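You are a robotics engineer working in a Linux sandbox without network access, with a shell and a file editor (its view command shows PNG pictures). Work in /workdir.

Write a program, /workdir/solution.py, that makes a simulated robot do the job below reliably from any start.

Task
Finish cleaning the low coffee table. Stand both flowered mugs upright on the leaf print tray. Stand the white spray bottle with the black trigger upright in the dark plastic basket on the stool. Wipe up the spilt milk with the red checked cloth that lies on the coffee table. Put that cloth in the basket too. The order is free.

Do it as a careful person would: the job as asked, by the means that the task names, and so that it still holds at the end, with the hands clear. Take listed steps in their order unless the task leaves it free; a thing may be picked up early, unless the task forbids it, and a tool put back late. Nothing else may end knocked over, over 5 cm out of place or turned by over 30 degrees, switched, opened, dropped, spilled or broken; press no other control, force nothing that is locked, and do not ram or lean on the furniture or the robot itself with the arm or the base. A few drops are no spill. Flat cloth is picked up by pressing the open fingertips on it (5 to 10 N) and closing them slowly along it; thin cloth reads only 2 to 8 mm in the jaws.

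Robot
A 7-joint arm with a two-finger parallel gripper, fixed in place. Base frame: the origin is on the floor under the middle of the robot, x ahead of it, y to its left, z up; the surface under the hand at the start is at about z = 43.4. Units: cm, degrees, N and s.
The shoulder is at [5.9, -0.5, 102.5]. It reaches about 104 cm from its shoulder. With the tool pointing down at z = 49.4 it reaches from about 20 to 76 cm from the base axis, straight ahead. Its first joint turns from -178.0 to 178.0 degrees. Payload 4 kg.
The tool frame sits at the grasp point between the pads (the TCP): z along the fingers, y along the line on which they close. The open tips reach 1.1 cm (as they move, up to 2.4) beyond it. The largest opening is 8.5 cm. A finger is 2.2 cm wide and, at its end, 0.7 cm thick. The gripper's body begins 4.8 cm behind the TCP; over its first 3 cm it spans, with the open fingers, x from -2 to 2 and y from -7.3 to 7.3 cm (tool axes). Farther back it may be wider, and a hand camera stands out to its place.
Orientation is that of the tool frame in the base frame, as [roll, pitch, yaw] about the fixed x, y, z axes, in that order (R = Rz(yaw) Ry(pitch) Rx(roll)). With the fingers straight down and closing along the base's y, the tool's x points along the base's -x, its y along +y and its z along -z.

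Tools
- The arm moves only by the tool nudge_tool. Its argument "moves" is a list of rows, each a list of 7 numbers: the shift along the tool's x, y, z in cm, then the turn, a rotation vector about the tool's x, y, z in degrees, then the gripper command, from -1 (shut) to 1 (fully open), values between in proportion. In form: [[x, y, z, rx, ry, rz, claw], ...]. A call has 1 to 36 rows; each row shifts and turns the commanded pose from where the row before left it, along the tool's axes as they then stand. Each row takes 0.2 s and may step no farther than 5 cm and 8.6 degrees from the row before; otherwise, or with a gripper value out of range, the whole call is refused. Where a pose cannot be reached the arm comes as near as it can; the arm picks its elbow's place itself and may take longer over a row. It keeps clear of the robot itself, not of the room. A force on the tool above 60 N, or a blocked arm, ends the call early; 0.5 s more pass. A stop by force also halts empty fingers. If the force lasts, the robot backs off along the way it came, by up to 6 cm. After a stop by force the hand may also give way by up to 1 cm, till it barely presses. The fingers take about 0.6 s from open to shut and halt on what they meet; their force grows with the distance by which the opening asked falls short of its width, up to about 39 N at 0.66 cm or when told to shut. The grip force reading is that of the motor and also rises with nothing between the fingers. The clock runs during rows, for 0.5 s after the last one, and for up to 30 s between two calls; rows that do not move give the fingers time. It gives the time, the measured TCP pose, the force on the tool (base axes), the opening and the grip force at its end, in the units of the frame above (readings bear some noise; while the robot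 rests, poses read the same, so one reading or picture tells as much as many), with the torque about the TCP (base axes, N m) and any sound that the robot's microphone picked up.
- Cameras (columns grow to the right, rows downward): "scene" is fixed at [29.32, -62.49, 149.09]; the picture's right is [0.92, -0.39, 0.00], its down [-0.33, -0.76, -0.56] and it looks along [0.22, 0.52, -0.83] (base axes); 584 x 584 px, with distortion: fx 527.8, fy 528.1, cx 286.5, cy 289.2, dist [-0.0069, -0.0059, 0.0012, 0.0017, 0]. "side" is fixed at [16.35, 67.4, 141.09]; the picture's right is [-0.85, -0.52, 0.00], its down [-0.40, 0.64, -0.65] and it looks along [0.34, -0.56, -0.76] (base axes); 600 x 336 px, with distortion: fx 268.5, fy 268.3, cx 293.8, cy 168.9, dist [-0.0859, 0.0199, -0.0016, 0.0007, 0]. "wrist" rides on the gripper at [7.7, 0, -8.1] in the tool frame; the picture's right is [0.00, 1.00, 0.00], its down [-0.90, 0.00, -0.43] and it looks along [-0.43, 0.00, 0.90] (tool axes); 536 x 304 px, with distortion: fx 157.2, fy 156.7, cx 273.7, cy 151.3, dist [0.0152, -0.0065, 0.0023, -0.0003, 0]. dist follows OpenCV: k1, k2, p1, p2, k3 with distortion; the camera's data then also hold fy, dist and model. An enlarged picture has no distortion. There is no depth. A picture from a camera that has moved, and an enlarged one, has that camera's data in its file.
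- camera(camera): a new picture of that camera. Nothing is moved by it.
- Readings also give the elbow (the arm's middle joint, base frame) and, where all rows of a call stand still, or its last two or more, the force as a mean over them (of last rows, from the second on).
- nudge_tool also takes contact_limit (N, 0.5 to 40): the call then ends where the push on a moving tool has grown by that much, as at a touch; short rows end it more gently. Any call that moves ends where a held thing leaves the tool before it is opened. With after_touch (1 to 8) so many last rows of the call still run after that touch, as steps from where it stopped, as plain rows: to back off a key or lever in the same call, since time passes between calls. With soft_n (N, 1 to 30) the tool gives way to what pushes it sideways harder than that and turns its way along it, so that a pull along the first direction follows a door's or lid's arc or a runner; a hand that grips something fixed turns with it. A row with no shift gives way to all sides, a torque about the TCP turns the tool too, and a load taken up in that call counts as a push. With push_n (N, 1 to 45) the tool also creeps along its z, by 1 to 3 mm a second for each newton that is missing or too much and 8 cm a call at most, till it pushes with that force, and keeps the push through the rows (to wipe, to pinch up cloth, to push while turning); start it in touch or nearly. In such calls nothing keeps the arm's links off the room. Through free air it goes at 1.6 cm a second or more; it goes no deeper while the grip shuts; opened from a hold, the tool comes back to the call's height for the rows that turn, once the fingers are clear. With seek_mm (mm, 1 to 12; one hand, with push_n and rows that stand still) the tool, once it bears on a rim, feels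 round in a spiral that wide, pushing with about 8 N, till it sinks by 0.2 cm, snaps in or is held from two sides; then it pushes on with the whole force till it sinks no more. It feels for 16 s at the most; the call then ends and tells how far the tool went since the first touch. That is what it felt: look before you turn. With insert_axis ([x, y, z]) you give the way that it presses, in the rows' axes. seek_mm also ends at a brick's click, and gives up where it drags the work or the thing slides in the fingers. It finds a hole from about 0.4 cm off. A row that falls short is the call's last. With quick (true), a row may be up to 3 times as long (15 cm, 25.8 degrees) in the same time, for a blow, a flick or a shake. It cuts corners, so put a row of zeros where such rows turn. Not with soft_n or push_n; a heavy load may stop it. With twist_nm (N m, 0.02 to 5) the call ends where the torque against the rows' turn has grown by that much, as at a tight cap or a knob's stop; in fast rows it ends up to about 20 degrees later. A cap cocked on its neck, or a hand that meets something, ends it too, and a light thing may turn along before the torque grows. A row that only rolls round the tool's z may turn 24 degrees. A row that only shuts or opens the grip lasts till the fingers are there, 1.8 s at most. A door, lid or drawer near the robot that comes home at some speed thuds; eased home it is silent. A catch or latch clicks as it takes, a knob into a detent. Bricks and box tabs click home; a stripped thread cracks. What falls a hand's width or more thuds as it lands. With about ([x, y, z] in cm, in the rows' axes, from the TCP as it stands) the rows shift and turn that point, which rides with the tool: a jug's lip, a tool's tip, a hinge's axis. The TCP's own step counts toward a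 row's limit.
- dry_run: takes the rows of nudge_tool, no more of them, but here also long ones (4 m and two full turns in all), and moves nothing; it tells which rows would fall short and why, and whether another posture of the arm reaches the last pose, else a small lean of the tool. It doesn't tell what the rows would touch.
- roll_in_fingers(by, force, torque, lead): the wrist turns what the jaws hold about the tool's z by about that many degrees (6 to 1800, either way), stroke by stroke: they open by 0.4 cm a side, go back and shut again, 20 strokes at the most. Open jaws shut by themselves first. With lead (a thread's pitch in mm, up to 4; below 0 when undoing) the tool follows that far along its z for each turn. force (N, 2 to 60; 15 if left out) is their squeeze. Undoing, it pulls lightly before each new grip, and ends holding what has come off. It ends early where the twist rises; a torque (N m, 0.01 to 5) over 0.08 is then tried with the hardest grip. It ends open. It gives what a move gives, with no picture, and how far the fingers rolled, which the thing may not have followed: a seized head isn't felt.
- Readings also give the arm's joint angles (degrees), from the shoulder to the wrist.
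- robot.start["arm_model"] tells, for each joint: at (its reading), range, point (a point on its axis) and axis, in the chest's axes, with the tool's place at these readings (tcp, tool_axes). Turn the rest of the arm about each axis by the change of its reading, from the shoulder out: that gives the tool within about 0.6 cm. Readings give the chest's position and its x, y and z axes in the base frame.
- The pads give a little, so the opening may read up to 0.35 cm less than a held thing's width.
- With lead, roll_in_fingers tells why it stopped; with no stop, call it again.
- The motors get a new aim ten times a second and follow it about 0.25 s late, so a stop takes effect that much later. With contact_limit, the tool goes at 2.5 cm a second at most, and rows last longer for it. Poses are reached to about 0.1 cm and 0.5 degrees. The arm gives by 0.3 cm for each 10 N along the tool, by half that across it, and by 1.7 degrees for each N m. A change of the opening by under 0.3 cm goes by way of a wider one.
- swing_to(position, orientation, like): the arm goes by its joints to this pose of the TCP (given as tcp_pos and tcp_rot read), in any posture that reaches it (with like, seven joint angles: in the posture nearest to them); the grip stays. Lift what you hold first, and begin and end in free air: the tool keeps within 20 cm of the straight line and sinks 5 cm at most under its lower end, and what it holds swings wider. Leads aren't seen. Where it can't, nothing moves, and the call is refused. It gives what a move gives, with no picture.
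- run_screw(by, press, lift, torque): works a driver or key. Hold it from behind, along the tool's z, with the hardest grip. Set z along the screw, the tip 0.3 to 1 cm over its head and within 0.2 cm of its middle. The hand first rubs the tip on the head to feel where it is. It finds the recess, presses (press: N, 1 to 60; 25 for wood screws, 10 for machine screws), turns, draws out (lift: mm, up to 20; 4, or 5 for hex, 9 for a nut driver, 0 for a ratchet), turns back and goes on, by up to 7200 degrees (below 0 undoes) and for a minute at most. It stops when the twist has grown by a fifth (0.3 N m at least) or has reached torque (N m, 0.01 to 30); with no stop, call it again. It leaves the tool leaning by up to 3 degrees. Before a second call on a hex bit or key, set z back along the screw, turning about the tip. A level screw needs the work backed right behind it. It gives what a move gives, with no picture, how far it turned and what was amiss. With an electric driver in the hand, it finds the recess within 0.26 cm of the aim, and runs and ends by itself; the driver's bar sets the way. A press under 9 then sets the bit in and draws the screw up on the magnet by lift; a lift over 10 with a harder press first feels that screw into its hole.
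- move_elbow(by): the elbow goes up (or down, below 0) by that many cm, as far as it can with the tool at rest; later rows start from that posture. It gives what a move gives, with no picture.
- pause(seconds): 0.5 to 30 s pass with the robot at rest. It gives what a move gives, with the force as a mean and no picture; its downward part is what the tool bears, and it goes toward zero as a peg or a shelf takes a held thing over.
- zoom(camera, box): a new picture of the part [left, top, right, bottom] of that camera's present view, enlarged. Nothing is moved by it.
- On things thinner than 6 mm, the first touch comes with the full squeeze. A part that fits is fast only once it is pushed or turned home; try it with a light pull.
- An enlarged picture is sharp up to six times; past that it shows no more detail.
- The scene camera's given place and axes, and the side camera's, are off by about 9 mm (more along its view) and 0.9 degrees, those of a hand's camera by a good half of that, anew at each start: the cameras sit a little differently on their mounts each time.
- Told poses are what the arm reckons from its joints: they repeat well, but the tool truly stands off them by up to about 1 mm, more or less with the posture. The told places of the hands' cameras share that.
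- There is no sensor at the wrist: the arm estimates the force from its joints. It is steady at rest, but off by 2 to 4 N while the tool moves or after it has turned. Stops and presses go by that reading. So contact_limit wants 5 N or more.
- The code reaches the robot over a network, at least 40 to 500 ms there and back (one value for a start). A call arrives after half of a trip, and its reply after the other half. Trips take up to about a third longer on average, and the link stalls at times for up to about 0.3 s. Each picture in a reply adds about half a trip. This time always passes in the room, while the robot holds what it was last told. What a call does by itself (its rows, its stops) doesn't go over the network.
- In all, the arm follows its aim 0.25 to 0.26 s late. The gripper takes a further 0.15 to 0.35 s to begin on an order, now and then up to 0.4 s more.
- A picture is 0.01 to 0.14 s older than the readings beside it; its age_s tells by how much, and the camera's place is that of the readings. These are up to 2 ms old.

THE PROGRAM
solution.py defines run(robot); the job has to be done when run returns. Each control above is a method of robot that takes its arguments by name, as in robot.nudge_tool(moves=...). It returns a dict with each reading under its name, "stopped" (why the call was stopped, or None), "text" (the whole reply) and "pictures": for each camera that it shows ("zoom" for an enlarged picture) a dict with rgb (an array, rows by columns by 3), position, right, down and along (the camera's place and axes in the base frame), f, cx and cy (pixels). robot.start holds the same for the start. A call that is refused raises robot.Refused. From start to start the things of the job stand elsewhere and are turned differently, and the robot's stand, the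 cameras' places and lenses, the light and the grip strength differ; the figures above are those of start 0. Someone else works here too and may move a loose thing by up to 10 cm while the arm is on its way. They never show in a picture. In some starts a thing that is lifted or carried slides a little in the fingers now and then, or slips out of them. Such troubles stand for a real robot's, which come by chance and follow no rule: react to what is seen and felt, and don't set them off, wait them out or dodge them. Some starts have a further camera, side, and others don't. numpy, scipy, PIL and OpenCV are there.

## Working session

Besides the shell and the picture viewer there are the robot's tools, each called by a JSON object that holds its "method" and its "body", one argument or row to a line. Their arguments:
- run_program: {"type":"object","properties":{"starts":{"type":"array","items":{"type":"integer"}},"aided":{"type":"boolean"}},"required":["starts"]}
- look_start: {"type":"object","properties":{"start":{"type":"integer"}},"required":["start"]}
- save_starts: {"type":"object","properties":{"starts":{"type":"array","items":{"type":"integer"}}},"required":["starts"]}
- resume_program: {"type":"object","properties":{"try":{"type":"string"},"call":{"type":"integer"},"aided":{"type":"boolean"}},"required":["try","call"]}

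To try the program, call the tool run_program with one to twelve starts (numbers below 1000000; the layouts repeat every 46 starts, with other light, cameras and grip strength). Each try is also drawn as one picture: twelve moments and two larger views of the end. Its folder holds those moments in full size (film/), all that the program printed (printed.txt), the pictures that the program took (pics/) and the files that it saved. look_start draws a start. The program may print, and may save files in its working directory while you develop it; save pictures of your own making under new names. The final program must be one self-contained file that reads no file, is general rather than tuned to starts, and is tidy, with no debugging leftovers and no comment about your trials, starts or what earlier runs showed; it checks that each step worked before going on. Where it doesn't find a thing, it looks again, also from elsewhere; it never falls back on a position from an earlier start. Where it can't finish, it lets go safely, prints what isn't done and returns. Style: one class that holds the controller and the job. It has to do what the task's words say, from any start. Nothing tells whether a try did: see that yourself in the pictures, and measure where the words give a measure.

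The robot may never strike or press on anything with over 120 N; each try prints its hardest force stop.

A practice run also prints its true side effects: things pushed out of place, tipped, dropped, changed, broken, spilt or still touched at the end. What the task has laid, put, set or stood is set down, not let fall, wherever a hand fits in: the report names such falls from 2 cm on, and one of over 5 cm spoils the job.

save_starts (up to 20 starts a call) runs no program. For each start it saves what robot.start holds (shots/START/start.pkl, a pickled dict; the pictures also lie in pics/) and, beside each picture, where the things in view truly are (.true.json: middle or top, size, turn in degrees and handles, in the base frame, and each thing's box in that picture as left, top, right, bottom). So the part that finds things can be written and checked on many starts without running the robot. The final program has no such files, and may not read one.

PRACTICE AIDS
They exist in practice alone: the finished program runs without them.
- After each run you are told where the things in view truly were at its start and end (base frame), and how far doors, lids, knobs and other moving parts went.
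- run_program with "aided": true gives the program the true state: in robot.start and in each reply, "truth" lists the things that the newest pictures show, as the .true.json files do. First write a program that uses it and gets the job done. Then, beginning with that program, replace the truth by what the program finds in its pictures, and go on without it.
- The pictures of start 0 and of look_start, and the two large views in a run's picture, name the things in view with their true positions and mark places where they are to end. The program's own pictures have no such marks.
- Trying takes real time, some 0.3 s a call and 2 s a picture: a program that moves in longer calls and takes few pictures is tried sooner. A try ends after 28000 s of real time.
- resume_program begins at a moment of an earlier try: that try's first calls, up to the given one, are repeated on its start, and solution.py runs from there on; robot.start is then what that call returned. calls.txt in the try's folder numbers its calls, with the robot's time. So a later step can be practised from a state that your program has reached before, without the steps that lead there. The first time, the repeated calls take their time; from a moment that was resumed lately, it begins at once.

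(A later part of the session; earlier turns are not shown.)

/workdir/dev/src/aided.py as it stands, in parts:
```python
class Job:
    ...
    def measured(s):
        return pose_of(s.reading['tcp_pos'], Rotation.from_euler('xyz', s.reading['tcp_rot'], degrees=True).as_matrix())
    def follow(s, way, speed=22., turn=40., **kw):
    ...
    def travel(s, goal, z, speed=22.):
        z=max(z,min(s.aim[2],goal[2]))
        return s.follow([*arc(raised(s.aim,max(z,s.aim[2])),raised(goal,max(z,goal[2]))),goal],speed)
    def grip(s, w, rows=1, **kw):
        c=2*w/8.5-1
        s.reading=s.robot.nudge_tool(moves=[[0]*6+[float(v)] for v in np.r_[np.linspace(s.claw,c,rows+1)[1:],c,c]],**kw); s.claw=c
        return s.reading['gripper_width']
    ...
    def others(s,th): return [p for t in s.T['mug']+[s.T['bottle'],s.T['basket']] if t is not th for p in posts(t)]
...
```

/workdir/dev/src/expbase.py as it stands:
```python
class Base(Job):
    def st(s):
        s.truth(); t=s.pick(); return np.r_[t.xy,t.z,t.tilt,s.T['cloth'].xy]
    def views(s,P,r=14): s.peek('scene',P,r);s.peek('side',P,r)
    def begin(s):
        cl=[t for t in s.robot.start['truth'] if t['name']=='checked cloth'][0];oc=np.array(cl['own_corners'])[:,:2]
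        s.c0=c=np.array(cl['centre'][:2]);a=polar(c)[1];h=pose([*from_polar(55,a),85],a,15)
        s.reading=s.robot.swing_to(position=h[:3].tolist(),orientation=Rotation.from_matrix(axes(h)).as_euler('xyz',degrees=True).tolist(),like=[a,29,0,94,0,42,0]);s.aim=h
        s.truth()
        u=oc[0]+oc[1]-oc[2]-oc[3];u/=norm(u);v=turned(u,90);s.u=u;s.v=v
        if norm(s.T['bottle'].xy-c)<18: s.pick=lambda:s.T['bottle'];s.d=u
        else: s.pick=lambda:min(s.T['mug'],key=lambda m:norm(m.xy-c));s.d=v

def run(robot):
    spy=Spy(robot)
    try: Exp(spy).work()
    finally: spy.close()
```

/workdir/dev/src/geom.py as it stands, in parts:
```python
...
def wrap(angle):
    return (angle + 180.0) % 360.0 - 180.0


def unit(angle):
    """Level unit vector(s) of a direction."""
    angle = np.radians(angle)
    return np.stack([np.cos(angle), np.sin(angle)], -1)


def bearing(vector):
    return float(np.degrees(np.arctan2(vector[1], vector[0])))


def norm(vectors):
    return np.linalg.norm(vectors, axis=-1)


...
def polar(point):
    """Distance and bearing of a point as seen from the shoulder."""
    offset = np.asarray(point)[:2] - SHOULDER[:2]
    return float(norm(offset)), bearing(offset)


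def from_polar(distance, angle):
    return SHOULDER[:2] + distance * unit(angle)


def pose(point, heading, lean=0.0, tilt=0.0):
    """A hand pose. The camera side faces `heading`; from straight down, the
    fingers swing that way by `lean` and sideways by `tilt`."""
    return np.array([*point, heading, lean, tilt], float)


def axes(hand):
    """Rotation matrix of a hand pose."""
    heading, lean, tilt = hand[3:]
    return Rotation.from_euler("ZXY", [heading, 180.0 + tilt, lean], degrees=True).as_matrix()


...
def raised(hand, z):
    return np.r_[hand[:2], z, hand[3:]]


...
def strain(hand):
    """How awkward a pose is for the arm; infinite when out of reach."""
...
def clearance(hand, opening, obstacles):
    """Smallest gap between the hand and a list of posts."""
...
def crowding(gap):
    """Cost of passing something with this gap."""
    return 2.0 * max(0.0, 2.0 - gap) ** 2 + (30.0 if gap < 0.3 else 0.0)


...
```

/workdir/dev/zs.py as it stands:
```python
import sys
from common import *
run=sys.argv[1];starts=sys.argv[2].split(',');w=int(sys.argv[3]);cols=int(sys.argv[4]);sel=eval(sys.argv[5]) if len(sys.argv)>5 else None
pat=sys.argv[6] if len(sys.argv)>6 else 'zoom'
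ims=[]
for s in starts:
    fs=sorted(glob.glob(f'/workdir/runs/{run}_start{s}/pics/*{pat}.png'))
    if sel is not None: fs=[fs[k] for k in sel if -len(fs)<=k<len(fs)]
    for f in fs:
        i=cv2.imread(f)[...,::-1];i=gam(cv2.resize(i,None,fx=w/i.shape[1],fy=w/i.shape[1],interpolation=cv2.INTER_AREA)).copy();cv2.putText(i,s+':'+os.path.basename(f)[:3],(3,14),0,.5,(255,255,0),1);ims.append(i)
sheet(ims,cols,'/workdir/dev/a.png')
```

```bash
cd /workdir/dev
cat > src/exp6.py <<'EOF'
class Exp(Base):
    def rock(s,P,by,rate=8,**kw):
        h=s.aim;loc=axes(h).T@(P-h[:3]);way=[]
        for a in np.linspace(0,by,12)[1:]:
            g=h.copy();g[4]+=a;g[:3]=P-axes(g)@loc;way.append(g)
        st=s.follow(way,4,rate,**kw)
        if not st: s.aim=way[-1]
        return st
    def work(s):
        s.begin();s.pick=lambda:min(s.T['mug'],key=lambda m:norm(m.xy-s.c0));th=s.pick();d=s.v;A=s.st();O=[];R=3.65
        def log():
            r=s.reading;O.append([round(s.measured()[4]),r['force'],r['gripper_width'],(s.st()-A)[[0,1,3]].round(1).tolist()]);s.views(np.r_[th.xy+5*d,49],12)
        if unit(th.yaw)@d>.7: d=unit(th.yaw);R=6.8
        hd=min((bearing(d),bearing(-d)),key=lambda a:abs(wrap(a-bearing(d))))
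        def tip(a,z,lean=0,ext=2.3):
            h=pose([*(th.xy+a*d),43.4+z],hd,lean);h[:3]-=ext*axes(h)[:,2];return h
        s.claw=0.4;s.travel(tip(R+8.5,11),72);s.follow([tip(R+8.5,3)],8);s.follow([tip(R+8.5,-.6)],2,contact_limit=7)
        w=s.grip(0,10,push_n=8);s.aim=s.measured()
        s.follow([tip(R+8.5,1.8),tip(R+10,1.8)],3);log();th2=s.pick()
        P=np.r_[th.xy+(R+10)*d,45.2]
        # fingers swing away from the mug, body over it
        s.rock(P,15,15);s.rock(P,35,4,contact_limit=6);log()
        g=s.aim-np.r_[0,0,.7,0,0,0];s.follow([g],1);s.aim=g;log()
        rim=np.r_[th2.xy+R*d,51.9-.7]
        for k in range(4): s.rock(rim,6);log()
        s.follow([s.aim+np.r_[0,0,2,0,0,0],s.aim+np.r_[5*d,2,0,0,0]],3);log()
        print(w,d.round(1));[print(o) for o in O]
EOF
cat src/geom.py src/devlog.py src/aided.py src/expbase.py src/exp6.py > ../solution.py
```

```text
(no output)
```

{"method": "run_program", "body": {
  "starts": [0,3,20,24],
  "aided": true
}}

```text
start 0: the program ran to its end; ended at 68 s after 40 calls; force stops 0; side effects: mug is still touched; cloth is still touched; cloth was laid on the spill, not wiped over it; picture: runs/013_start0/film.png
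truly, at the start (base frame, cm): flowered mug middle [43.1, 44.7, 47.7], turned -122.0 degrees; leaf print tray top [67.6, 40.9, 43.7], turned 75.0 degrees; flowered mug middle [59.5, 10.6, 47.7], turned -82.0 degrees; spray bottle middle [77.0, -1.7, 52.0], turned -90.0 degrees; plastic basket top [61.4, -43.3, 45.3], turned 81.0 degrees; checked cloth middle [57.4, -4.4, 43.7], its own corners [[44.9, 9.5, 43.5], [43.6, -16.2, 43.5], [69.6, -17.7, 43.5], [69.0, 8.3, 43.5]], 98% lying open; plastic basket middle [61.4, -43.3, 50.7], turned 81.0 degrees; black spray nozzle middle [77.0, 4.2, 64.0], turned to 90.0 degrees (shut 0.0, open 90.0); spray head middle [77.0, -0.9, 54.6], turned -90.0 degrees; black spray trigger middle [77.0, 3.1, 60.6], turned to -0.0 degrees (shut 0.0, open 22.0)
truly, at the end (base frame, cm): flowered mug middle [43.1, 44.7, 47.7], turned -122.0 degrees; leaf print tray top [67.6, 40.9, 43.7], turned 75.0 degrees; flowered mug middle [60.2, 2.9, 48.3], turned -79.0 degrees; spray bottle middle [77.0, -1.7, 52.0], turned -90.0 degrees; plastic basket top [61.4, -43.3, 45.3], turned 81.0 degrees; checked cloth middle [60.7, -10.1, 47.0], its own corners [[55.2, 3.7, 43.5], [50.8, -20.5, 43.5], [68.1, -10.5, 43.5], [66.7, -4.0, 43.5]], 39% lying open; plastic basket middle [61.4, -43.3, 50.7], turned 81.0 degrees; spray head middle [77.0, -0.9, 54.6], turned -90.0 degrees; black spray trigger middle [77.0, 3.1, 60.6], turned to -0.0 degrees (shut 0.0, open 22.0); black spray nozzle middle [77.0, 4.2, 64.0], turned to 90.0 degrees (shut 0.0, open 90.0); plastic stool middle [62.2, -41.1, 22.5], turned -88.0 degrees
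truly, parts that move: black spray nozzle turns from 0 (shut) to 90 (open) degrees: 90 at the start, 90 to 90 on the way, 90 at the end; black spray trigger turns from 0 (shut) to 22 (open) degrees: -0 at the start, -0 to -0 on the way, -0 at the end
0.19 [ 0.1 -1. ]
[0, [-0.6, 2.5, -0.8], 0.19, [0.0, -1.2, 0.0]]
[34, [-1.3, -1.3, 1.4], 0.19, [0.0, -1.4, 1.0]]
[34, [-1.7, -5.8, 10.5], 0.19, [0.1, -1.5, 3.0]]
[39, [-1.7, -3.6, 9.1], 0.19, [0.1, -1.5, 2.0]]
[44, [-2.1, -1.1, 11.6], 0.19, [0.0, -1.4, 1.0]]
[49, [-2.2, 1.7, 14.8], 0.19, [-0.1, -1.5, 0.0]]
[54, [-0.3, 2.0, 10.7], 0.19, [-0.0, -1.5, 1.0]]
[58, [-0.9, 0.9, 2.2], 0.19, [0.6, -7.6, 10.0]]

start 3: the program ran to its end; ended at 46 s after 40 calls; force stops 0; side effects: cloth is still touched; cloth was laid on the spill, not wiped over it; picture: runs/013_start3/film.png
truly, at the start (base frame, cm): flowered mug middle [55.1, 11.0, 47.7], turned 150.0 degrees; leaf print tray top [81.2, -18.0, 43.7], turned 128.0 degrees; flowered mug middle [40.5, -31.9, 47.7], turned -42.0 degrees; spray bottle middle [50.4, -51.4, 52.0], turned -135.0 degrees; plastic basket top [7.0, -70.1, 45.3], turned 42.0 degrees; checked cloth middle [30.1, -43.5, 43.6], its own corners [[30.9, -24.7, 43.5], [11.7, -42.3, 43.5], [29.7, -61.5, 43.5], [48.1, -43.3, 43.5]], 100% lying open; plastic basket middle [7.0, -70.1, 50.7], turned 42.0 degrees; black spray nozzle middle [54.6, -47.2, 64.0], turned to 90.0 degrees (shut 0.0, open 90.0); black spray trigger middle [53.8, -48.0, 60.6], turned to -0.0 degrees (shut 0.0, open 22.0)
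truly, at the end (base frame, cm): flowered mug middle [55.1, 11.0, 47.7], turned 150.0 degrees; leaf print tray top [81.2, -18.0, 43.7], turned 128.0 degrees; flowered mug middle [32.8, -38.2, 47.7], turned -47.0 degrees; spray bottle middle [50.4, -51.4, 52.0], turned -135.0 degrees; plastic basket top [7.0, -70.1, 45.3], turned 42.0 degrees; checked cloth middle [24.8, -45.2, 46.6], its own corners [[21.4, -36.4, 43.5], [15.9, -37.4, 43.5], [26.9, -57.0, 43.5], [36.8, -43.6, 43.5]], 40% lying open; plastic basket middle [7.0, -70.1, 50.7], turned 42.0 degrees; spray head middle [51.0, -50.9, 54.6], turned -135.0 degrees; black spray trigger middle [53.8, -48.0, 60.6], turned to -0.0 degrees (shut 0.0, open 22.0); black spray nozzle middle [54.6, -47.2, 64.0], turned to 90.0 degrees (shut 0.0, open 90.0); plastic stool middle [7.8, -73.0, 22.5], turned -133.0 degrees
truly, parts that move: black spray nozzle turns from 0 (shut) to 90 (open) degrees: 90 at the start, 90 to 90 on the way, 90 at the end; black spray trigger turns from 0 (shut) to 22 (open) degrees: -0 at the start, -0 to -0 on the way, -0 at the end
0.22 [-0.7 -0.7]
[0, [1.1, 0.4, -0.2], 0.22, [-0.9, -0.7, 0.0]]
[29, [-0.5, -0.7, 2.1], 0.22, [-1.0, -0.7, 0.0]]
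[27, [-1.9, 1.7, 10.7], 0.22, [-1.1, -0.8, 1.0]]
[33, [-1.6, 1.6, 8.7], 0.22, [-1.0, -0.8, 0.0]]
[41, [-0.8, -0.2, -0.3], 0.22, [-2.2, -1.7, 0.0]]
[47, [-0.8, 0.5, -0.2], 0.22, [-2.5, -1.9, 0.0]]
[53, [-0.5, 0.1, 0.3], 0.22, [-2.9, -2.2, 0.0]]
[53, [0.4, -0.3, 0.5], 0.22, [-7.6, -6.2, 0.0]]

start 20: the program ran to its end; ended at 50 s after 41 calls; force stops 0; side effects: mug is still touched; cloth is still touched; cloth was laid on the spill, not wiped over it; picture: runs/013_start20/film.png
truly, at the start (base frame, cm): flowered mug middle [56.2, 55.4, 47.7], turned -133.0 degrees; leaf print tray top [74.0, 31.5, 43.7], turned -90.0 degrees; flowered mug middle [49.9, 10.9, 47.7], turned 31.0 degrees; spray bottle middle [77.0, 1.5, 52.0], turned -90.0 degrees; plastic basket top [57.8, -41.6, 45.3], turned -178.0 degrees; checked cloth middle [57.0, -4.9, 43.5], its own corners [[43.9, 8.7, 43.8], [43.3, -17.3, 43.5], [69.5, -18.1, 43.5], [69.9, 8.0, 43.5]], 100% lying open; plastic basket middle [57.8, -41.6, 50.7], turned -178.0 degrees
truly, at the end (base frame, cm): flowered mug middle [56.2, 55.4, 47.7], turned -133.0 degrees; leaf print tray top [74.0, 31.5, 43.7], turned -90.0 degrees; flowered mug middle [49.5, 2.7, 47.9], turned 32.0 degrees; spray bottle middle [77.0, 1.5, 52.0], turned -90.0 degrees; plastic basket top [57.8, -41.6, 45.3], turned -178.0 degrees; checked cloth middle [53.2, -8.9, 46.1], its own corners [[45.2, -2.7, 44.9], [42.2, -10.0, 43.5], [65.0, -18.1, 43.5], [58.2, 4.3, 43.5]], 54% lying open; plastic basket middle [57.8, -41.6, 50.7], turned -178.0 degrees; spray head middle [77.0, 2.3, 54.6], turned -90.0 degrees; black spray trigger middle [77.0, 6.3, 60.6], turned to -0.0 degrees (shut 0.0, open 22.0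); black spray nozzle middle [77.0, 7.4, 64.0], turned to 90.0 degrees (shut 0.0, open 90.0); plastic stool middle [62.2, -41.1, 22.5], turned -88.0 degrees
truly, parts that move: black spray nozzle turns from 0 (shut) to 90 (open) degrees: 90 at the start, 90 to 90 on the way, 90 at the end; black spray trigger turns from 0 (shut) to 22 (open) degrees: -0 at the start, -0 to -0 on the way, -0 at the end
0.3 [-0. -1.]
[0, [-0.9, 3.2, -1.6], 0.3, [-0.2, -1.6, 0.0]]
[44, [-0.6, -0.1, 0.4], 0.3, [-0.2, -1.9, 4.0]]
[43, [-0.7, -2.4, 6.6], 0.3, [-0.2, -2.1, 2.0]]
[48, [-0.9, 0.5, 8.6], 0.3, [-0.1, -2.0, 4.0]]
[53, [-1.0, 3.7, 14.4], 0.3, [-0.1, -1.7, 7.0]]
[58, [0.7, 3.5, 14.0], 0.3, [-0.0, -1.7, 8.0]]
[63, [-0.2, 8.4, 19.3], 0.3, [-0.0, -1.5, 12.0]]
[68, [0.6, 1.2, 0.3], 0.3, [-0.4, -8.2, 21.0]]

start 24: the program ran to its end; ended at 49 s after 40 calls; force stops 0; side effects: cloth is still touched; cloth was laid on the spill, not wiped over it; picture: runs/013_start24/film.png
truly, at the start (base frame, cm): flowered mug middle [58.1, 41.7, 47.7], turned 123.0 degrees; leaf print tray top [78.4, 37.4, 43.7], turned -83.0 degrees; flowered mug middle [49.9, 25.4, 47.7], turned -160.0 degrees; spray bottle middle [84.9, 5.0, 52.0], turned -90.0 degrees; plastic basket top [70.0, -22.7, 45.3], turned 3.0 degrees; checked cloth middle [62.0, 10.1, 43.6], its own corners [[48.8, 23.5, 44.9], [48.2, -2.1, 43.5], [74.4, -2.8, 43.5], [74.4, 22.5, 45.8]], 100% lying open; plastic basket middle [70.0, -22.7, 50.7], turned 3.0 degrees; black spray nozzle middle [84.9, 10.9, 64.0], turned to 90.0 degrees (shut 0.0, open 90.0); spray head middle [84.9, 5.8, 54.6], turned -90.0 degrees; black spray trigger middle [84.9, 9.8, 60.6], turned to -0.0 degrees (shut 0.0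, open 22.0)
truly, at the end (base frame, cm): flowered mug middle [58.1, 41.7, 47.7], turned 123.0 degrees; leaf print tray top [78.4, 37.4, 43.7], turned -83.0 degrees; flowered mug middle [49.7, 17.7, 47.7], turned -167.0 degrees; spray bottle middle [84.9, 5.0, 52.0], turned -90.0 degrees; plastic basket top [70.0, -22.7, 45.3], turned 3.0 degrees; checked cloth middle [57.7, 7.1, 45.5], its own corners [[48.8, 15.3, 47.0], [46.3, 2.3, 43.5], [70.8, -1.8, 43.5], [62.5, 21.8, 43.5]], 64% lying open; plastic basket middle [70.0, -22.7, 50.7], turned 3.0 degrees; black spray trigger middle [84.9, 9.8, 60.6], turned to -0.0 degrees (shut 0.0, open 22.0); spray head middle [84.9, 5.8, 54.6], turned -90.0 degrees; black spray nozzle middle [84.9, 10.9, 64.0], turned to 90.0 degrees (shut 0.0, open 90.0); leaf print tray middle [78.4, 37.4, 44.2], turned -83.0 degrees; plastic stool middle [67.2, -26.1, 22.5], turned -88.0 degrees
truly, parts that move: black spray nozzle turns from 0 (shut) to 90 (open) degrees: 90 at the start, 90 to 90 on the way, 90 at the end; black spray trigger turns from 0 (shut) to 22 (open) degrees: -0 at the start, -0 to -0 on the way, -0 at the end
0.76 [-0. -1.]
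[0, [0.2, 0.6, 0.5], 0.76, [-0.0, -1.6, 0.0]]
[32, [-0.4, 0.1, 1.7], 0.76, [-0.1, -1.6, 1.0]]
[32, [-1.5, -0.5, 3.3], 0.76, [-0.1, -2.1, 7.0]]
[38, [-1.3, 1.8, 0.6], 0.76, [-0.1, -2.1, 7.0]]
[44, [0.1, 1.5, -0.4], 0.76, [-0.0, -2.3, 2.0]]
[50, [-0.8, 1.6, -0.9], 0.76, [0.1, -2.8, 0.0]]
[56, [-1.1, 0.5, -1.8], 0.76, [0.1, -3.1, 0.0]]
[56, [-1.1, 0.6, -0.2], 0.76, [-0.1, -7.9, 0.0]]
```

```bash
cd /workdir/dev && python zs.py 013 0,3,20,24 530 3 "[3,7,13]"; ls ../runs/013_start20/pics/*zoom.png | wc -l; grep -v '#\|camera' ../runs/013_start3/log.txt | cut -c1-230
```

```text
16
1 work/begin 0  t 7.3 [32.69, -48.13, 84.97] [-179.8, -14.7, -61.0] F [-1.8, 3.0, -2.6] w 8.53 0.0 j [-66, 36, -8, 98, 8, 32, -7] 
4 work/travel/follow 16  t 11.4 [30.12, -38.86, 56.67] [179.8, 0.0, -137.1] F [0.0, 1.1, -0.6] w 6.01 0.1 j [-55, 68, 5, 100, -20, 14, -60] 
5 work/follow 8  t 13.6 [30.17, -38.87, 48.64] [179.8, 0.0, -137.1] F [-0.6, 1.7, -1.0] w 6.01 0.1 j [-56, 79, 3, 93, -21, 9, -59] 
6 work/follow 10 {'contact_limit': 7} t 16.2 [30.14, -38.9, 45.41] [179.9, 0.0, -137.1] F [-0.2, 0.3, 6.7] w 6.08 1.8 j [-56, 83, 3, 90, -22, 8, -59] 
7 work/grip 12 {'push_n': 8} t 26.1 [30.27, -39.11, 45.95] [-179.9, 0.1, -137.2] F [0.1, 0.4, 9.7] w 0.22 37.0 j [-56, 82, 3, 90, -22, 8, -59] mean force: [0.02, -0.09, 8.47]
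8 work/follow 6  t 27.9 [28.9, -39.67, 46.99] [-179.9, 0.1, -137.2] F [1.1, 0.4, -0.2] w 0.22 36.3 j [-58, 81, 3, 91, -21, 8, -58] 
12 work/rock/follow 6  t 29.9 [29.3, -39.33, 46.97] [-179.9, -15.1, -137.0] F [-0.3, -0.5, -0.1] w 0.22 37.3 j [-37, 84, 18, 93, -28, 6, -70] 
13 work/rock/follow 36 {'contact_limit': 6} t 34.5 [29.53, -39.22, 47.12] [179.9, -28.5, -136.6] F [-0.5, -0.7, 2.1] w 0.22 36.8 j [-18, 92, 34, 90, -34, 15, -82] stopped in row 20: the force on the tool changed by as much as was 
17 work/follow 4  t 36.1 [29.62, -39.27, 46.87] [-179.9, -27.3, -136.4] F [-1.9, 1.7, 10.7] w 0.22 36.7 j [-19, 91, 32, 90, -34, 14, -81] 
21 work/rock/follow 4  t 37.7 [29.38, -39.44, 47.69] [180.0, -32.7, -136.4] F [-1.6, 1.6, 8.7] w 0.22 36.6 j [-13, 94, 38, 89, -34, 18, -86] 
25 work/rock/follow 4  t 39.4 [28.91, -39.71, 48.19] [179.8, -40.6, -136.6] F [-0.8, -0.2, -0.3] w 0.22 36.6 j [-5, 101, 45, 85, -34, 26, -94] 
29 work/rock/follow 4  t 41.0 [28.72, -39.92, 49.14] [179.7, -46.6, -136.5] F [-0.8, 0.5, -0.2] w 0.22 36.9 j [0, 105, 50, 82, -33, 32, -100] 
33 work/rock/follow 4  t 42.7 [28.67, -40.01, 50.18] [179.5, -52.8, -136.3] F [-0.5, 0.1, 0.3] w 0.22 36.4 j [3, 109, 54, 79, -31, 39, -105] 
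37 work/follow 12  t 46.1 [25.01, -43.46, 52.19] [179.5, -52.7, -136.3] F [0.4, -0.3, 0.5] w 0.22 36.9 j [-1, 107, 54, 85, -31, 32, -100] 
```

View /workdir/dev/a.png

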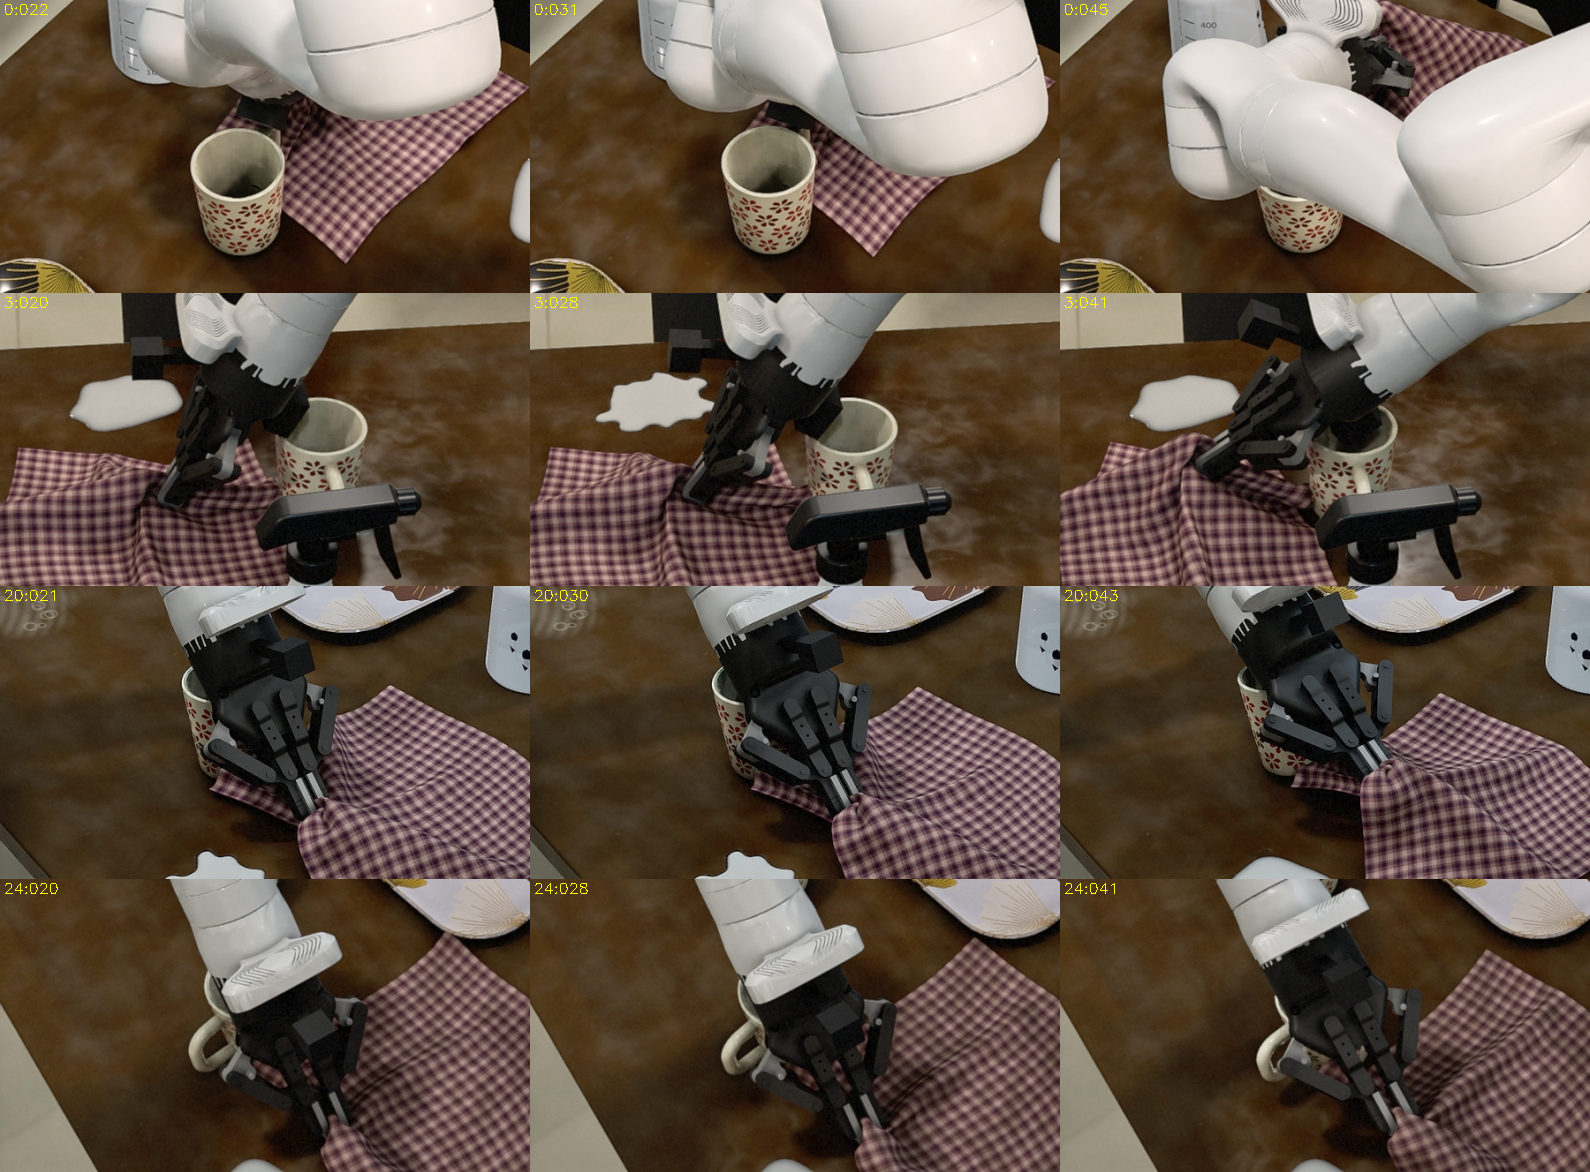

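```bash
cd /workdir/dev
cat > src/exp7.py <<'EOF'
class Exp(Base):
    def work(s):
        s.begin();s.pick=lambda:min(s.T['mug'],key=lambda m:norm(m.xy-s.c0));th=s.pick();d=s.v;O=[]
        def log():
            o=s.robot.camera(camera='side');c=[t for t in o['truth'] if t['name']=='checked cloth'];O.append(round(c[0]['top_z']-s.aim[2],1) if c else None);s.views(s.aim[:3]-[0,0,3],11)
            return c and c[0]['top_z']<s.aim[2]-12
        obs=s.others(th)
        h=min((pose([*th.xy,49.1],th.yaw-r) for r in(-50,-30,0,30,50,130,150,180,210,230)),key=lambda h:strain(h)*.1+crowding(clearance(h,8.5,obs))+10*unit(h[3])@d)
        s.travel(raised(h,58),72);s.follow([h],6);s.grip(6.9,3);s.grip(0)
        s.follow([raised(h,80)],12);a=polar(h)[1]
        s.follow([pose([*from_polar(60,a),82],a,40),pose([*from_polar(75,a),82],a,90),pose([*from_polar(72,a),85],a,135)],20,30);log()
        for k in range(3):
            s.robot.nudge_tool(moves=[[0,0,0,0,0,r,-1] for r in [10]*6+[-10]*12+[10]*6])
            if log(): break
            s.robot.nudge_tool(moves=[[0,0,z,0,0,r,-1] for z,r in [(5,20),(-5,-20),(5,-20),(-5,20)]*4],quick=True)
            if log(): break
        print(round(wrap(h[3]-bearing(-d))),s.reading['gripper_width'],O)
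EOF
cat src/geom.py src/devlog.py src/aided.py src/expbase.py src/exp7.py > ../solution.py
```

```text
(no output)
```

{"method": "run_program", "body": {
  "starts": [0,3,20,24],
  "aided": true
}}

```text
start 0: the program ran to its end; ended at 83 s after 35 calls; force stops 0; side effects: mug tipped; mug is still touched; cloth was laid on the spill, not wiped over it; picture: runs/014_start0/film.png
truly, at the start (base frame, cm): flowered mug middle [43.1, 44.7, 47.7], turned -122.0 degrees; leaf print tray top [67.6, 40.9, 43.7], turned 75.0 degrees; flowered mug middle [59.5, 10.6, 47.7], turned -82.0 degrees; spray bottle middle [77.0, -1.7, 52.0], turned -90.0 degrees; plastic basket top [61.4, -43.3, 45.3], turned 81.0 degrees; checked cloth middle [57.4, -4.4, 43.7], its own corners [[44.9, 9.5, 43.5], [43.6, -16.2, 43.5], [69.6, -17.7, 43.5], [69.0, 8.3, 43.5]], 98% lying open; plastic basket middle [61.4, -43.3, 50.7], turned 81.0 degrees; black spray nozzle middle [77.0, 4.2, 64.0], turned to 90.0 degrees (shut 0.0, open 90.0); spray head middle [77.0, -0.9, 54.6], turned -90.0 degrees; black spray trigger middle [77.0, 3.1, 60.6], turned to -0.0 degrees (shut 0.0, open 22.0)
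truly, at the end (base frame, cm): flowered mug middle [43.1, 44.7, 47.7], turned -122.0 degrees; leaf print tray top [67.6, 40.9, 43.7], turned 75.0 degrees; flowered mug middle [78.5, 17.1, 84.4], turned 14.0 degrees; spray bottle middle [77.0, -1.7, 52.0], turned -90.0 degrees; plastic basket top [61.4, -43.3, 45.3], turned 81.0 degrees; checked cloth middle [83.2, 17.2, 68.8], its own corners [[84.6, 22.2, 68.3], [83.6, 18.5, 54.0], [78.9, 15.6, 57.1], [84.2, 20.9, 76.0]], 15% lying open; plastic basket middle [61.4, -43.3, 50.7], turned 81.0 degrees; black spray nozzle middle [77.0, 4.2, 64.0], turned to 90.0 degrees (shut 0.0, open 90.0); black spray trigger middle [77.0, 3.1, 60.6], turned to -0.0 degrees (shut 0.0, open 22.0); spray head middle [77.0, -0.9, 54.6], turned -90.0 degrees
truly, parts that move: black spray nozzle turns from 0 (shut) to 90 (open) degrees: 90 at the start, 90 to 90 on the way, 90 at the end; black spray trigger turns from 0 (shut) to 22 (open) degrees: -0 at the start, -0 to -0 on the way, -0 at the end
11 7.2 [np.float64(-1.9), np.float64(-2.0), np.float64(-2.1), np.float64(-2.2), np.float64(-2.2), np.float64(-2.2), np.float64(-2.2)]

start 3: the program ran to its end; ended at 64 s after 35 calls; force stops 0; side effects: mug tipped; mug is still touched; cloth was laid on the spill, not wiped over it; picture: runs/014_start3/film.png
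truly, at the start (base frame, cm): flowered mug middle [55.1, 11.0, 47.7], turned 150.0 degrees; leaf print tray top [81.2, -18.0, 43.7], turned 128.0 degrees; flowered mug middle [40.5, -31.9, 47.7], turned -42.0 degrees; spray bottle middle [50.4, -51.4, 52.0], turned -135.0 degrees; plastic basket top [7.0, -70.1, 45.3], turned 42.0 degrees; checked cloth middle [30.1, -43.5, 43.6], its own corners [[30.9, -24.7, 43.5], [11.7, -42.3, 43.5], [29.7, -61.5, 43.5], [48.1, -43.3, 43.5]], 100% lying open; plastic basket middle [7.0, -70.1, 50.7], turned 42.0 degrees; black spray nozzle middle [54.6, -47.2, 64.0], turned to 90.0 degrees (shut 0.0, open 90.0); black spray trigger middle [53.8, -48.0, 60.6], turned to -0.0 degrees (shut 0.0, open 22.0)
truly, at the end (base frame, cm): flowered mug middle [55.1, 11.0, 47.7], turned 150.0 degrees; leaf print tray top [81.2, -18.0, 43.7], turned 128.0 degrees; flowered mug middle [58.0, -50.1, 86.9], turned -162.0 degrees; spray bottle middle [50.4, -51.4, 52.0], turned -135.0 degrees; plastic basket top [7.0, -70.1, 45.3], turned 42.0 degrees; checked cloth middle [60.5, -54.3, 71.8], its own corners [[62.0, -48.0, 78.9], [60.8, -58.2, 59.6], [57.1, -50.1, 57.4], [67.0, -54.9, 74.5]], 13% lying open; plastic basket middle [7.0, -70.1, 50.7], turned 42.0 degrees; black spray nozzle middle [54.6, -47.2, 64.0], turned to 90.0 degrees (shut 0.0, open 90.0); spray head middle [51.0, -50.9, 54.6], turned -135.0 degrees
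truly, parts that move: black spray nozzle turns from 0 (shut) to 90 (open) degrees: 90 at the start, 90 to 90 on the way, 90 at the end; black spray trigger turns from 0 (shut) to 22 (open) degrees: -0 at the start, -0 to -0 on the way, -0 at the end
-35 7.2 [np.float64(2.2), np.float64(2.1), np.float64(2.1), np.float64(2.0), np.float64(2.1), np.float64(2.0), np.float64(2.0)]

start 20: the program ran to its end; ended at 66 s after 35 calls; force stops 0; side effects: mug tipped; mug is still touched; cloth was laid on the spill, not wiped over it; picture: runs/014_start20/film.png
truly, at the start (base frame, cm): flowered mug middle [56.2, 55.4, 47.7], turned -133.0 degrees; leaf print tray top [74.0, 31.5, 43.7], turned -90.0 degrees; flowered mug middle [49.9, 10.9, 47.7], turned 31.0 degrees; spray bottle middle [77.0, 1.5, 52.0], turned -90.0 degrees; plastic basket top [57.8, -41.6, 45.3], turned -178.0 degrees; checked cloth middle [57.0, -4.9, 43.5], its own corners [[43.9, 8.7, 43.8], [43.3, -17.3, 43.5], [69.5, -18.1, 43.5], [69.9, 8.0, 43.5]], 100% lying open; plastic basket middle [57.8, -41.6, 50.7], turned -178.0 degrees
truly, at the end (base frame, cm): flowered mug middle [56.2, 55.4, 47.7], turned -133.0 degrees; flowered mug middle [77.0, 15.1, 86.7], turned -104.0 degrees; spray bottle middle [77.0, 1.5, 52.0], turned -90.0 degrees; plastic basket top [57.8, -41.6, 45.3], turned -178.0 degrees; checked cloth middle [77.7, 15.2, 67.4], its own corners [[78.6, 20.6, 84.7], [76.8, 22.2, 58.8], [73.6, 12.9, 51.5], [78.2, 20.7, 65.9]], 12% lying open; plastic basket middle [57.8, -41.6, 50.7], turned -178.0 degrees; black spray nozzle middle [77.0, 7.4, 64.0], turned to 90.0 degrees (shut 0.0, open 90.0); black spray trigger middle [77.0, 6.3,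 60.6], turned to -0.0 degrees (shut 0.0, open 22.0); spray head middle [77.0, 2.3, 54.6], turned -90.0 degrees; leaf print tray middle [74.0, 31.5, 44.2], turned -90.0 degrees
truly, parts that move: black spray nozzle turns from 0 (shut) to 90 (open) degrees: 90 at the start, 90 to 90 on the way, 90 at the end; black spray trigger turns from 0 (shut) to 22 (open) degrees: -0 at the start, -0 to -0 on the way, -0 at the end
-7 7.22 [np.float64(1.9), np.float64(0.8), np.float64(0.4), np.float64(0.1), np.float64(-0.1), np.float64(-0.3), np.float64(-0.4)]

start 24: the program ran to its end; ended at 58 s after 31 calls; force stops 0; side effects: mug tipped; mug is still touched; cloth was laid on the spill, not wiped over it; picture: runs/014_start24/film.png
truly, at the start (base frame, cm): flowered mug middle [58.1, 41.7, 47.7], turned 123.0 degrees; leaf print tray top [78.4, 37.4, 43.7], turned -83.0 degrees; flowered mug middle [49.9, 25.4, 47.7], turned -160.0 degrees; spray bottle middle [84.9, 5.0, 52.0], turned -90.0 degrees; plastic basket top [70.0, -22.7, 45.3], turned 3.0 degrees; checked cloth middle [62.0, 10.1, 43.6], its own corners [[48.8, 23.5, 44.9], [48.2, -2.1, 43.5], [74.4, -2.8, 43.5], [74.4, 22.5, 45.8]], 100% lying open; plastic basket middle [70.0, -22.7, 50.7], turned 3.0 degrees; black spray nozzle middle [84.9, 10.9, 64.0], turned to 90.0 degrees (shut 0.0, open 90.0); spray head middle [84.9, 5.8, 54.6], turned -90.0 degrees; black spray trigger middle [84.9, 9.8, 60.6], turned to -0.0 degrees (shut 0.0, open 22.0)
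truly, at the end (base frame, cm): flowered mug middle [58.1, 41.7, 47.7], turned 123.0 degrees; leaf print tray top [78.4, 37.4, 43.7], turned -83.0 degrees; flowered mug middle [69.6, 37.7, 85.0], turned 89.0 degrees; spray bottle middle [84.9, 5.0, 52.0], turned -90.0 degrees; plastic basket top [70.0, -22.7, 45.3], turned 3.0 degrees; checked cloth middle [66.5, 39.8, 46.0], its own corners [[63.3, 47.6, 43.5], [64.2, 42.2, 44.9], [61.2, 38.1, 43.5], [66.2, 48.0, 44.3]], 16% lying open; plastic basket middle [70.0, -22.7, 50.7], turned 3.0 degrees; black spray nozzle middle [84.9, 10.9, 64.0], turned to 90.0 degrees (shut 0.0, open 90.0); black spray trigger middle [84.9, 9.8, 60.6], turned to -0.0 degrees (shut 0.0, open 22.0); spray head middle [84.9, 5.8, 54.6], turned -90.0 degrees; leaf print tray middle [78.4, 37.4, 44.2], turned -83.0 degrees
truly, parts that move: black spray nozzle turns from 0 (shut) to 90 (open) degrees: 90 at the start, 90 to 90 on the way, 90 at the end; black spray trigger turns from 0 (shut) to 22 (open) degrees: -0 at the start, -0 to -0 on the way, -0 at the end
-18 7.24 [np.float64(0.5), np.float64(-3.9), np.float64(-4.0), np.float64(-4.2), np.float64(-4.2), np.float64(-33.2)]
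```

```bash
cd /workdir/dev && python zs.py 014 0,3,20,24 400 4 "[0,1,-4,-3]"
```

```text
(no output)
```

View /workdir/dev/a.png

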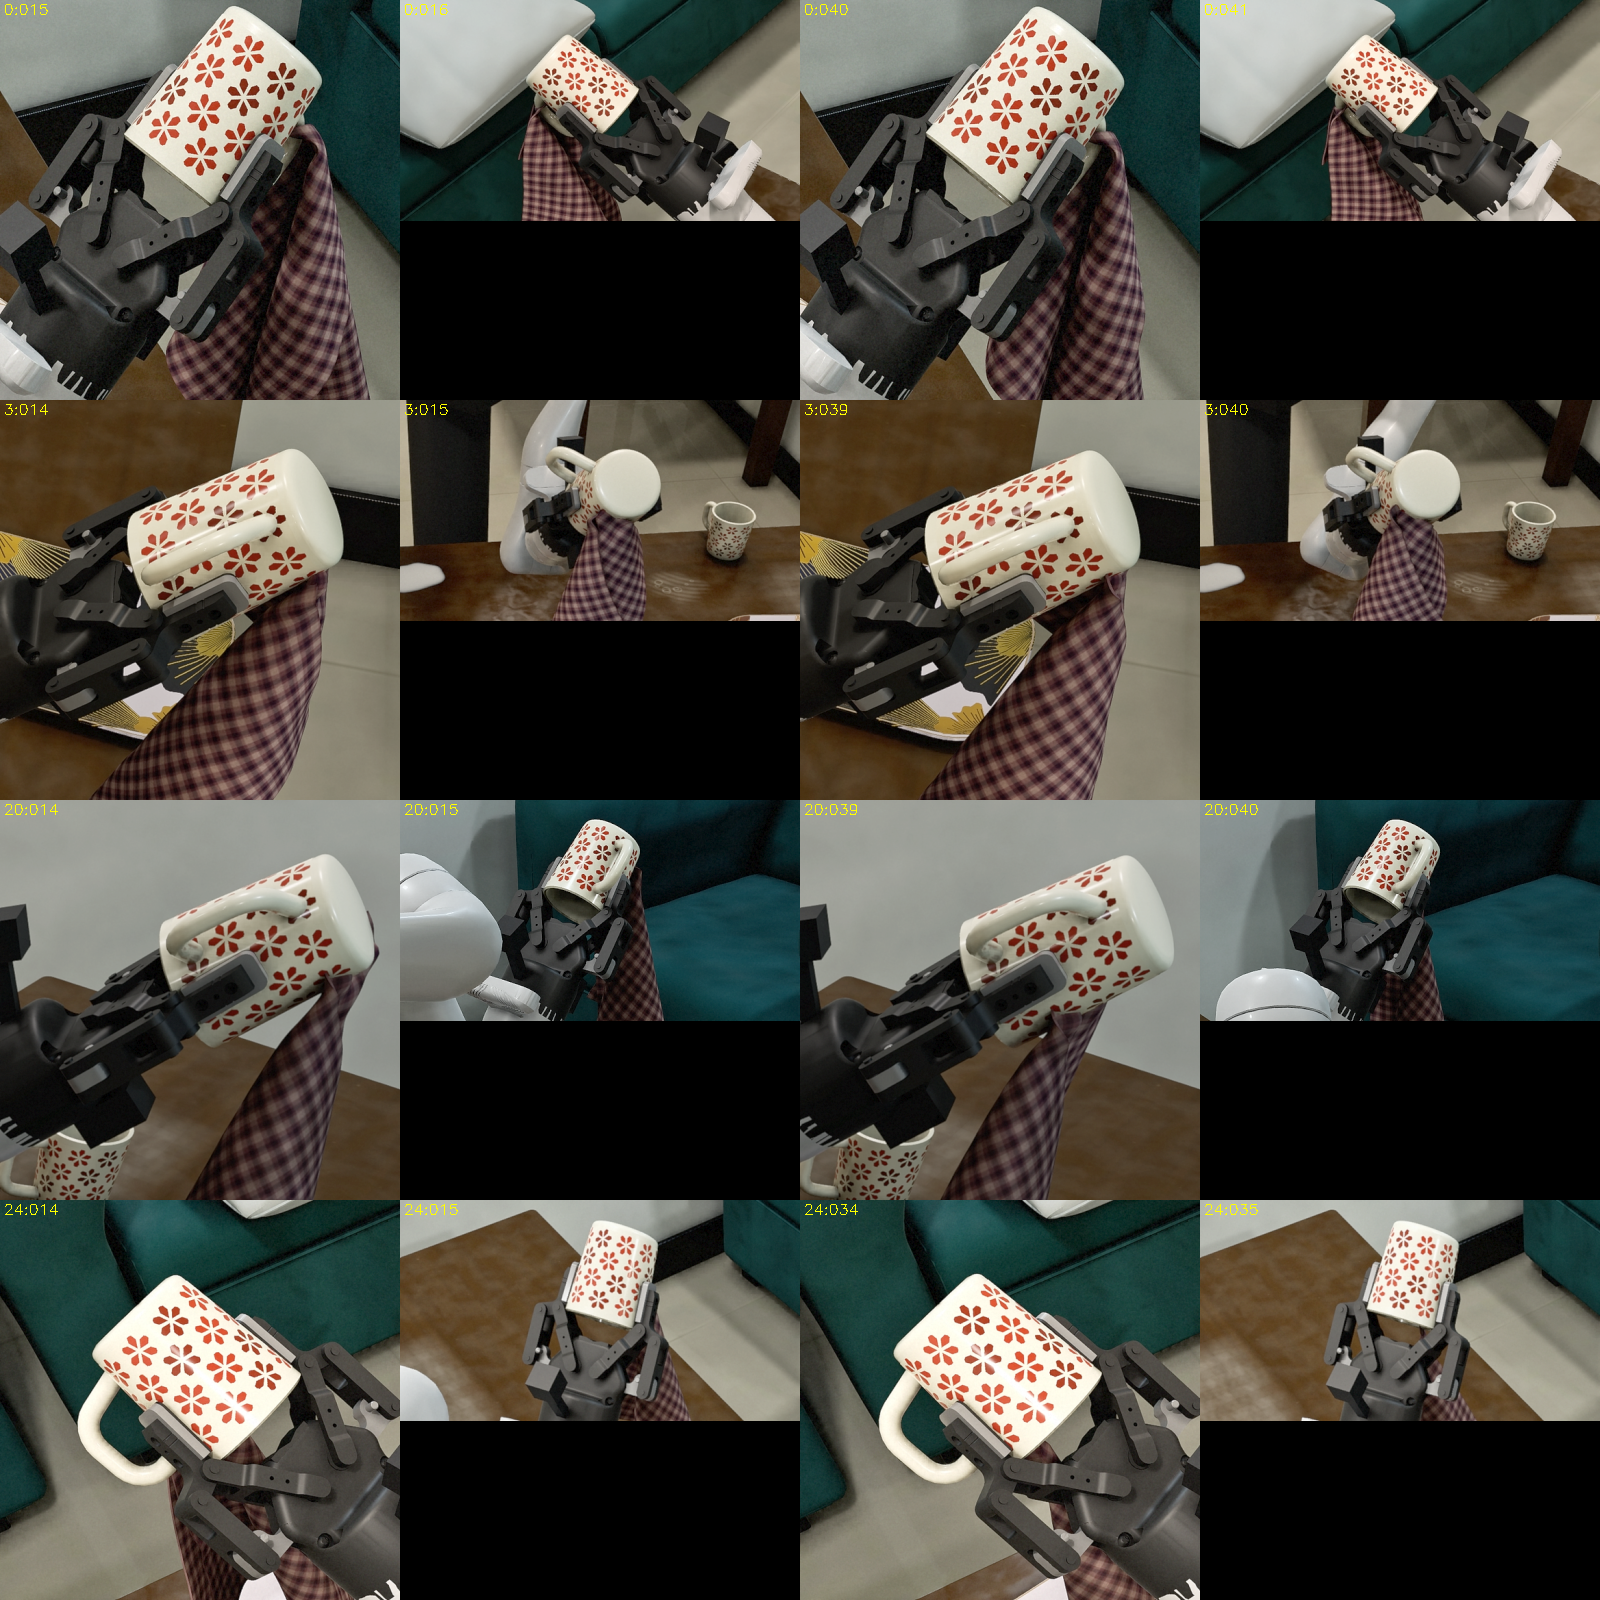

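```bash
cd /workdir/dev
cat > src/exp8.py <<'EOF'
class Exp(Base):
    def rock(s,P,by,rate=8,dz=0,**kw):
        h=s.aim;loc=axes(h).T@(P-h[:3]);way=[]
        for a in np.linspace(0,1,12)[1:]:
            g=h.copy();g[4]+=a*by;g[:3]=P-axes(g)@loc+[0,0,a*dz];way.append(g)
        st=s.follow(way,2,rate,**kw)
        if not st: s.aim=way[-1]
        return st
    def work(s):
        s.begin();s.pick=lambda:min(s.T['mug'],key=lambda m:norm(m.xy-s.c0));th=s.pick();d=s.v;A=s.st();O=[];R=3.65;L=7.2
        def log(v=True):
            r=s.reading;O.append([round(s.measured()[4]),[round(f) for f in r['force']],r['gripper_width'],(s.st()-A)[[0,1,3]].round(1).tolist()])
            if v: s.views(np.r_[th.xy+5*d,49],12)
        if unit(th.yaw)@d>.7: d=unit(th.yaw);R=6.8;L=6
        hd=bearing(d)
        def tip(a,z,lean=0,ext=2.3):
            h=pose([*(th.xy+a*d),43.4+z],hd,lean);h[:3]-=ext*axes(h)[:,2];return h
        s.claw=0.4;s.travel(tip(R+L,11),72);s.follow([tip(R+L,3)],8);s.follow([tip(R+L,-.6)],2,contact_limit=7)
        w=s.grip(0,10,push_n=8);s.aim=s.measured()
        s.follow([tip(R+L,2),tip(R+L+1.5,2)],3);log(0);th2=s.pick()
        P=np.r_[th.xy+(R+L+1.5)*d,45.4]
        s.rock(P,15,15);s.rock(P,35,4,contact_limit=6);log()
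        rim=np.r_[th2.xy+R*d,51.9]
        for k in range(9):
            dz=np.clip((s.reading['force'][2]-42)/25,-1.2,.5)
            if s.rock(rim,4,dz=dz): O.append('stop');break
            rim[2]+=dz;log(k%2==0)
            if s.reading['gripper_width']<.05: break
        s.follow([s.measured()],2);s.rock(np.r_[th2.xy+R*d,51.9],-20);s.follow([s.aim+np.r_[0,0,1,0,0,0]],2);s.rock(s.aim[:3],-s.aim[4],15);log(0);s.follow([s.aim+np.r_[5*d,0,0,0,0]],3);log()
        print(w,d.round(1));[print(o) for o in O]
EOF
cat src/geom.py src/devlog.py src/aided.py src/expbase.py src/exp8.py > ../solution.py
```

```text
(no output)
```

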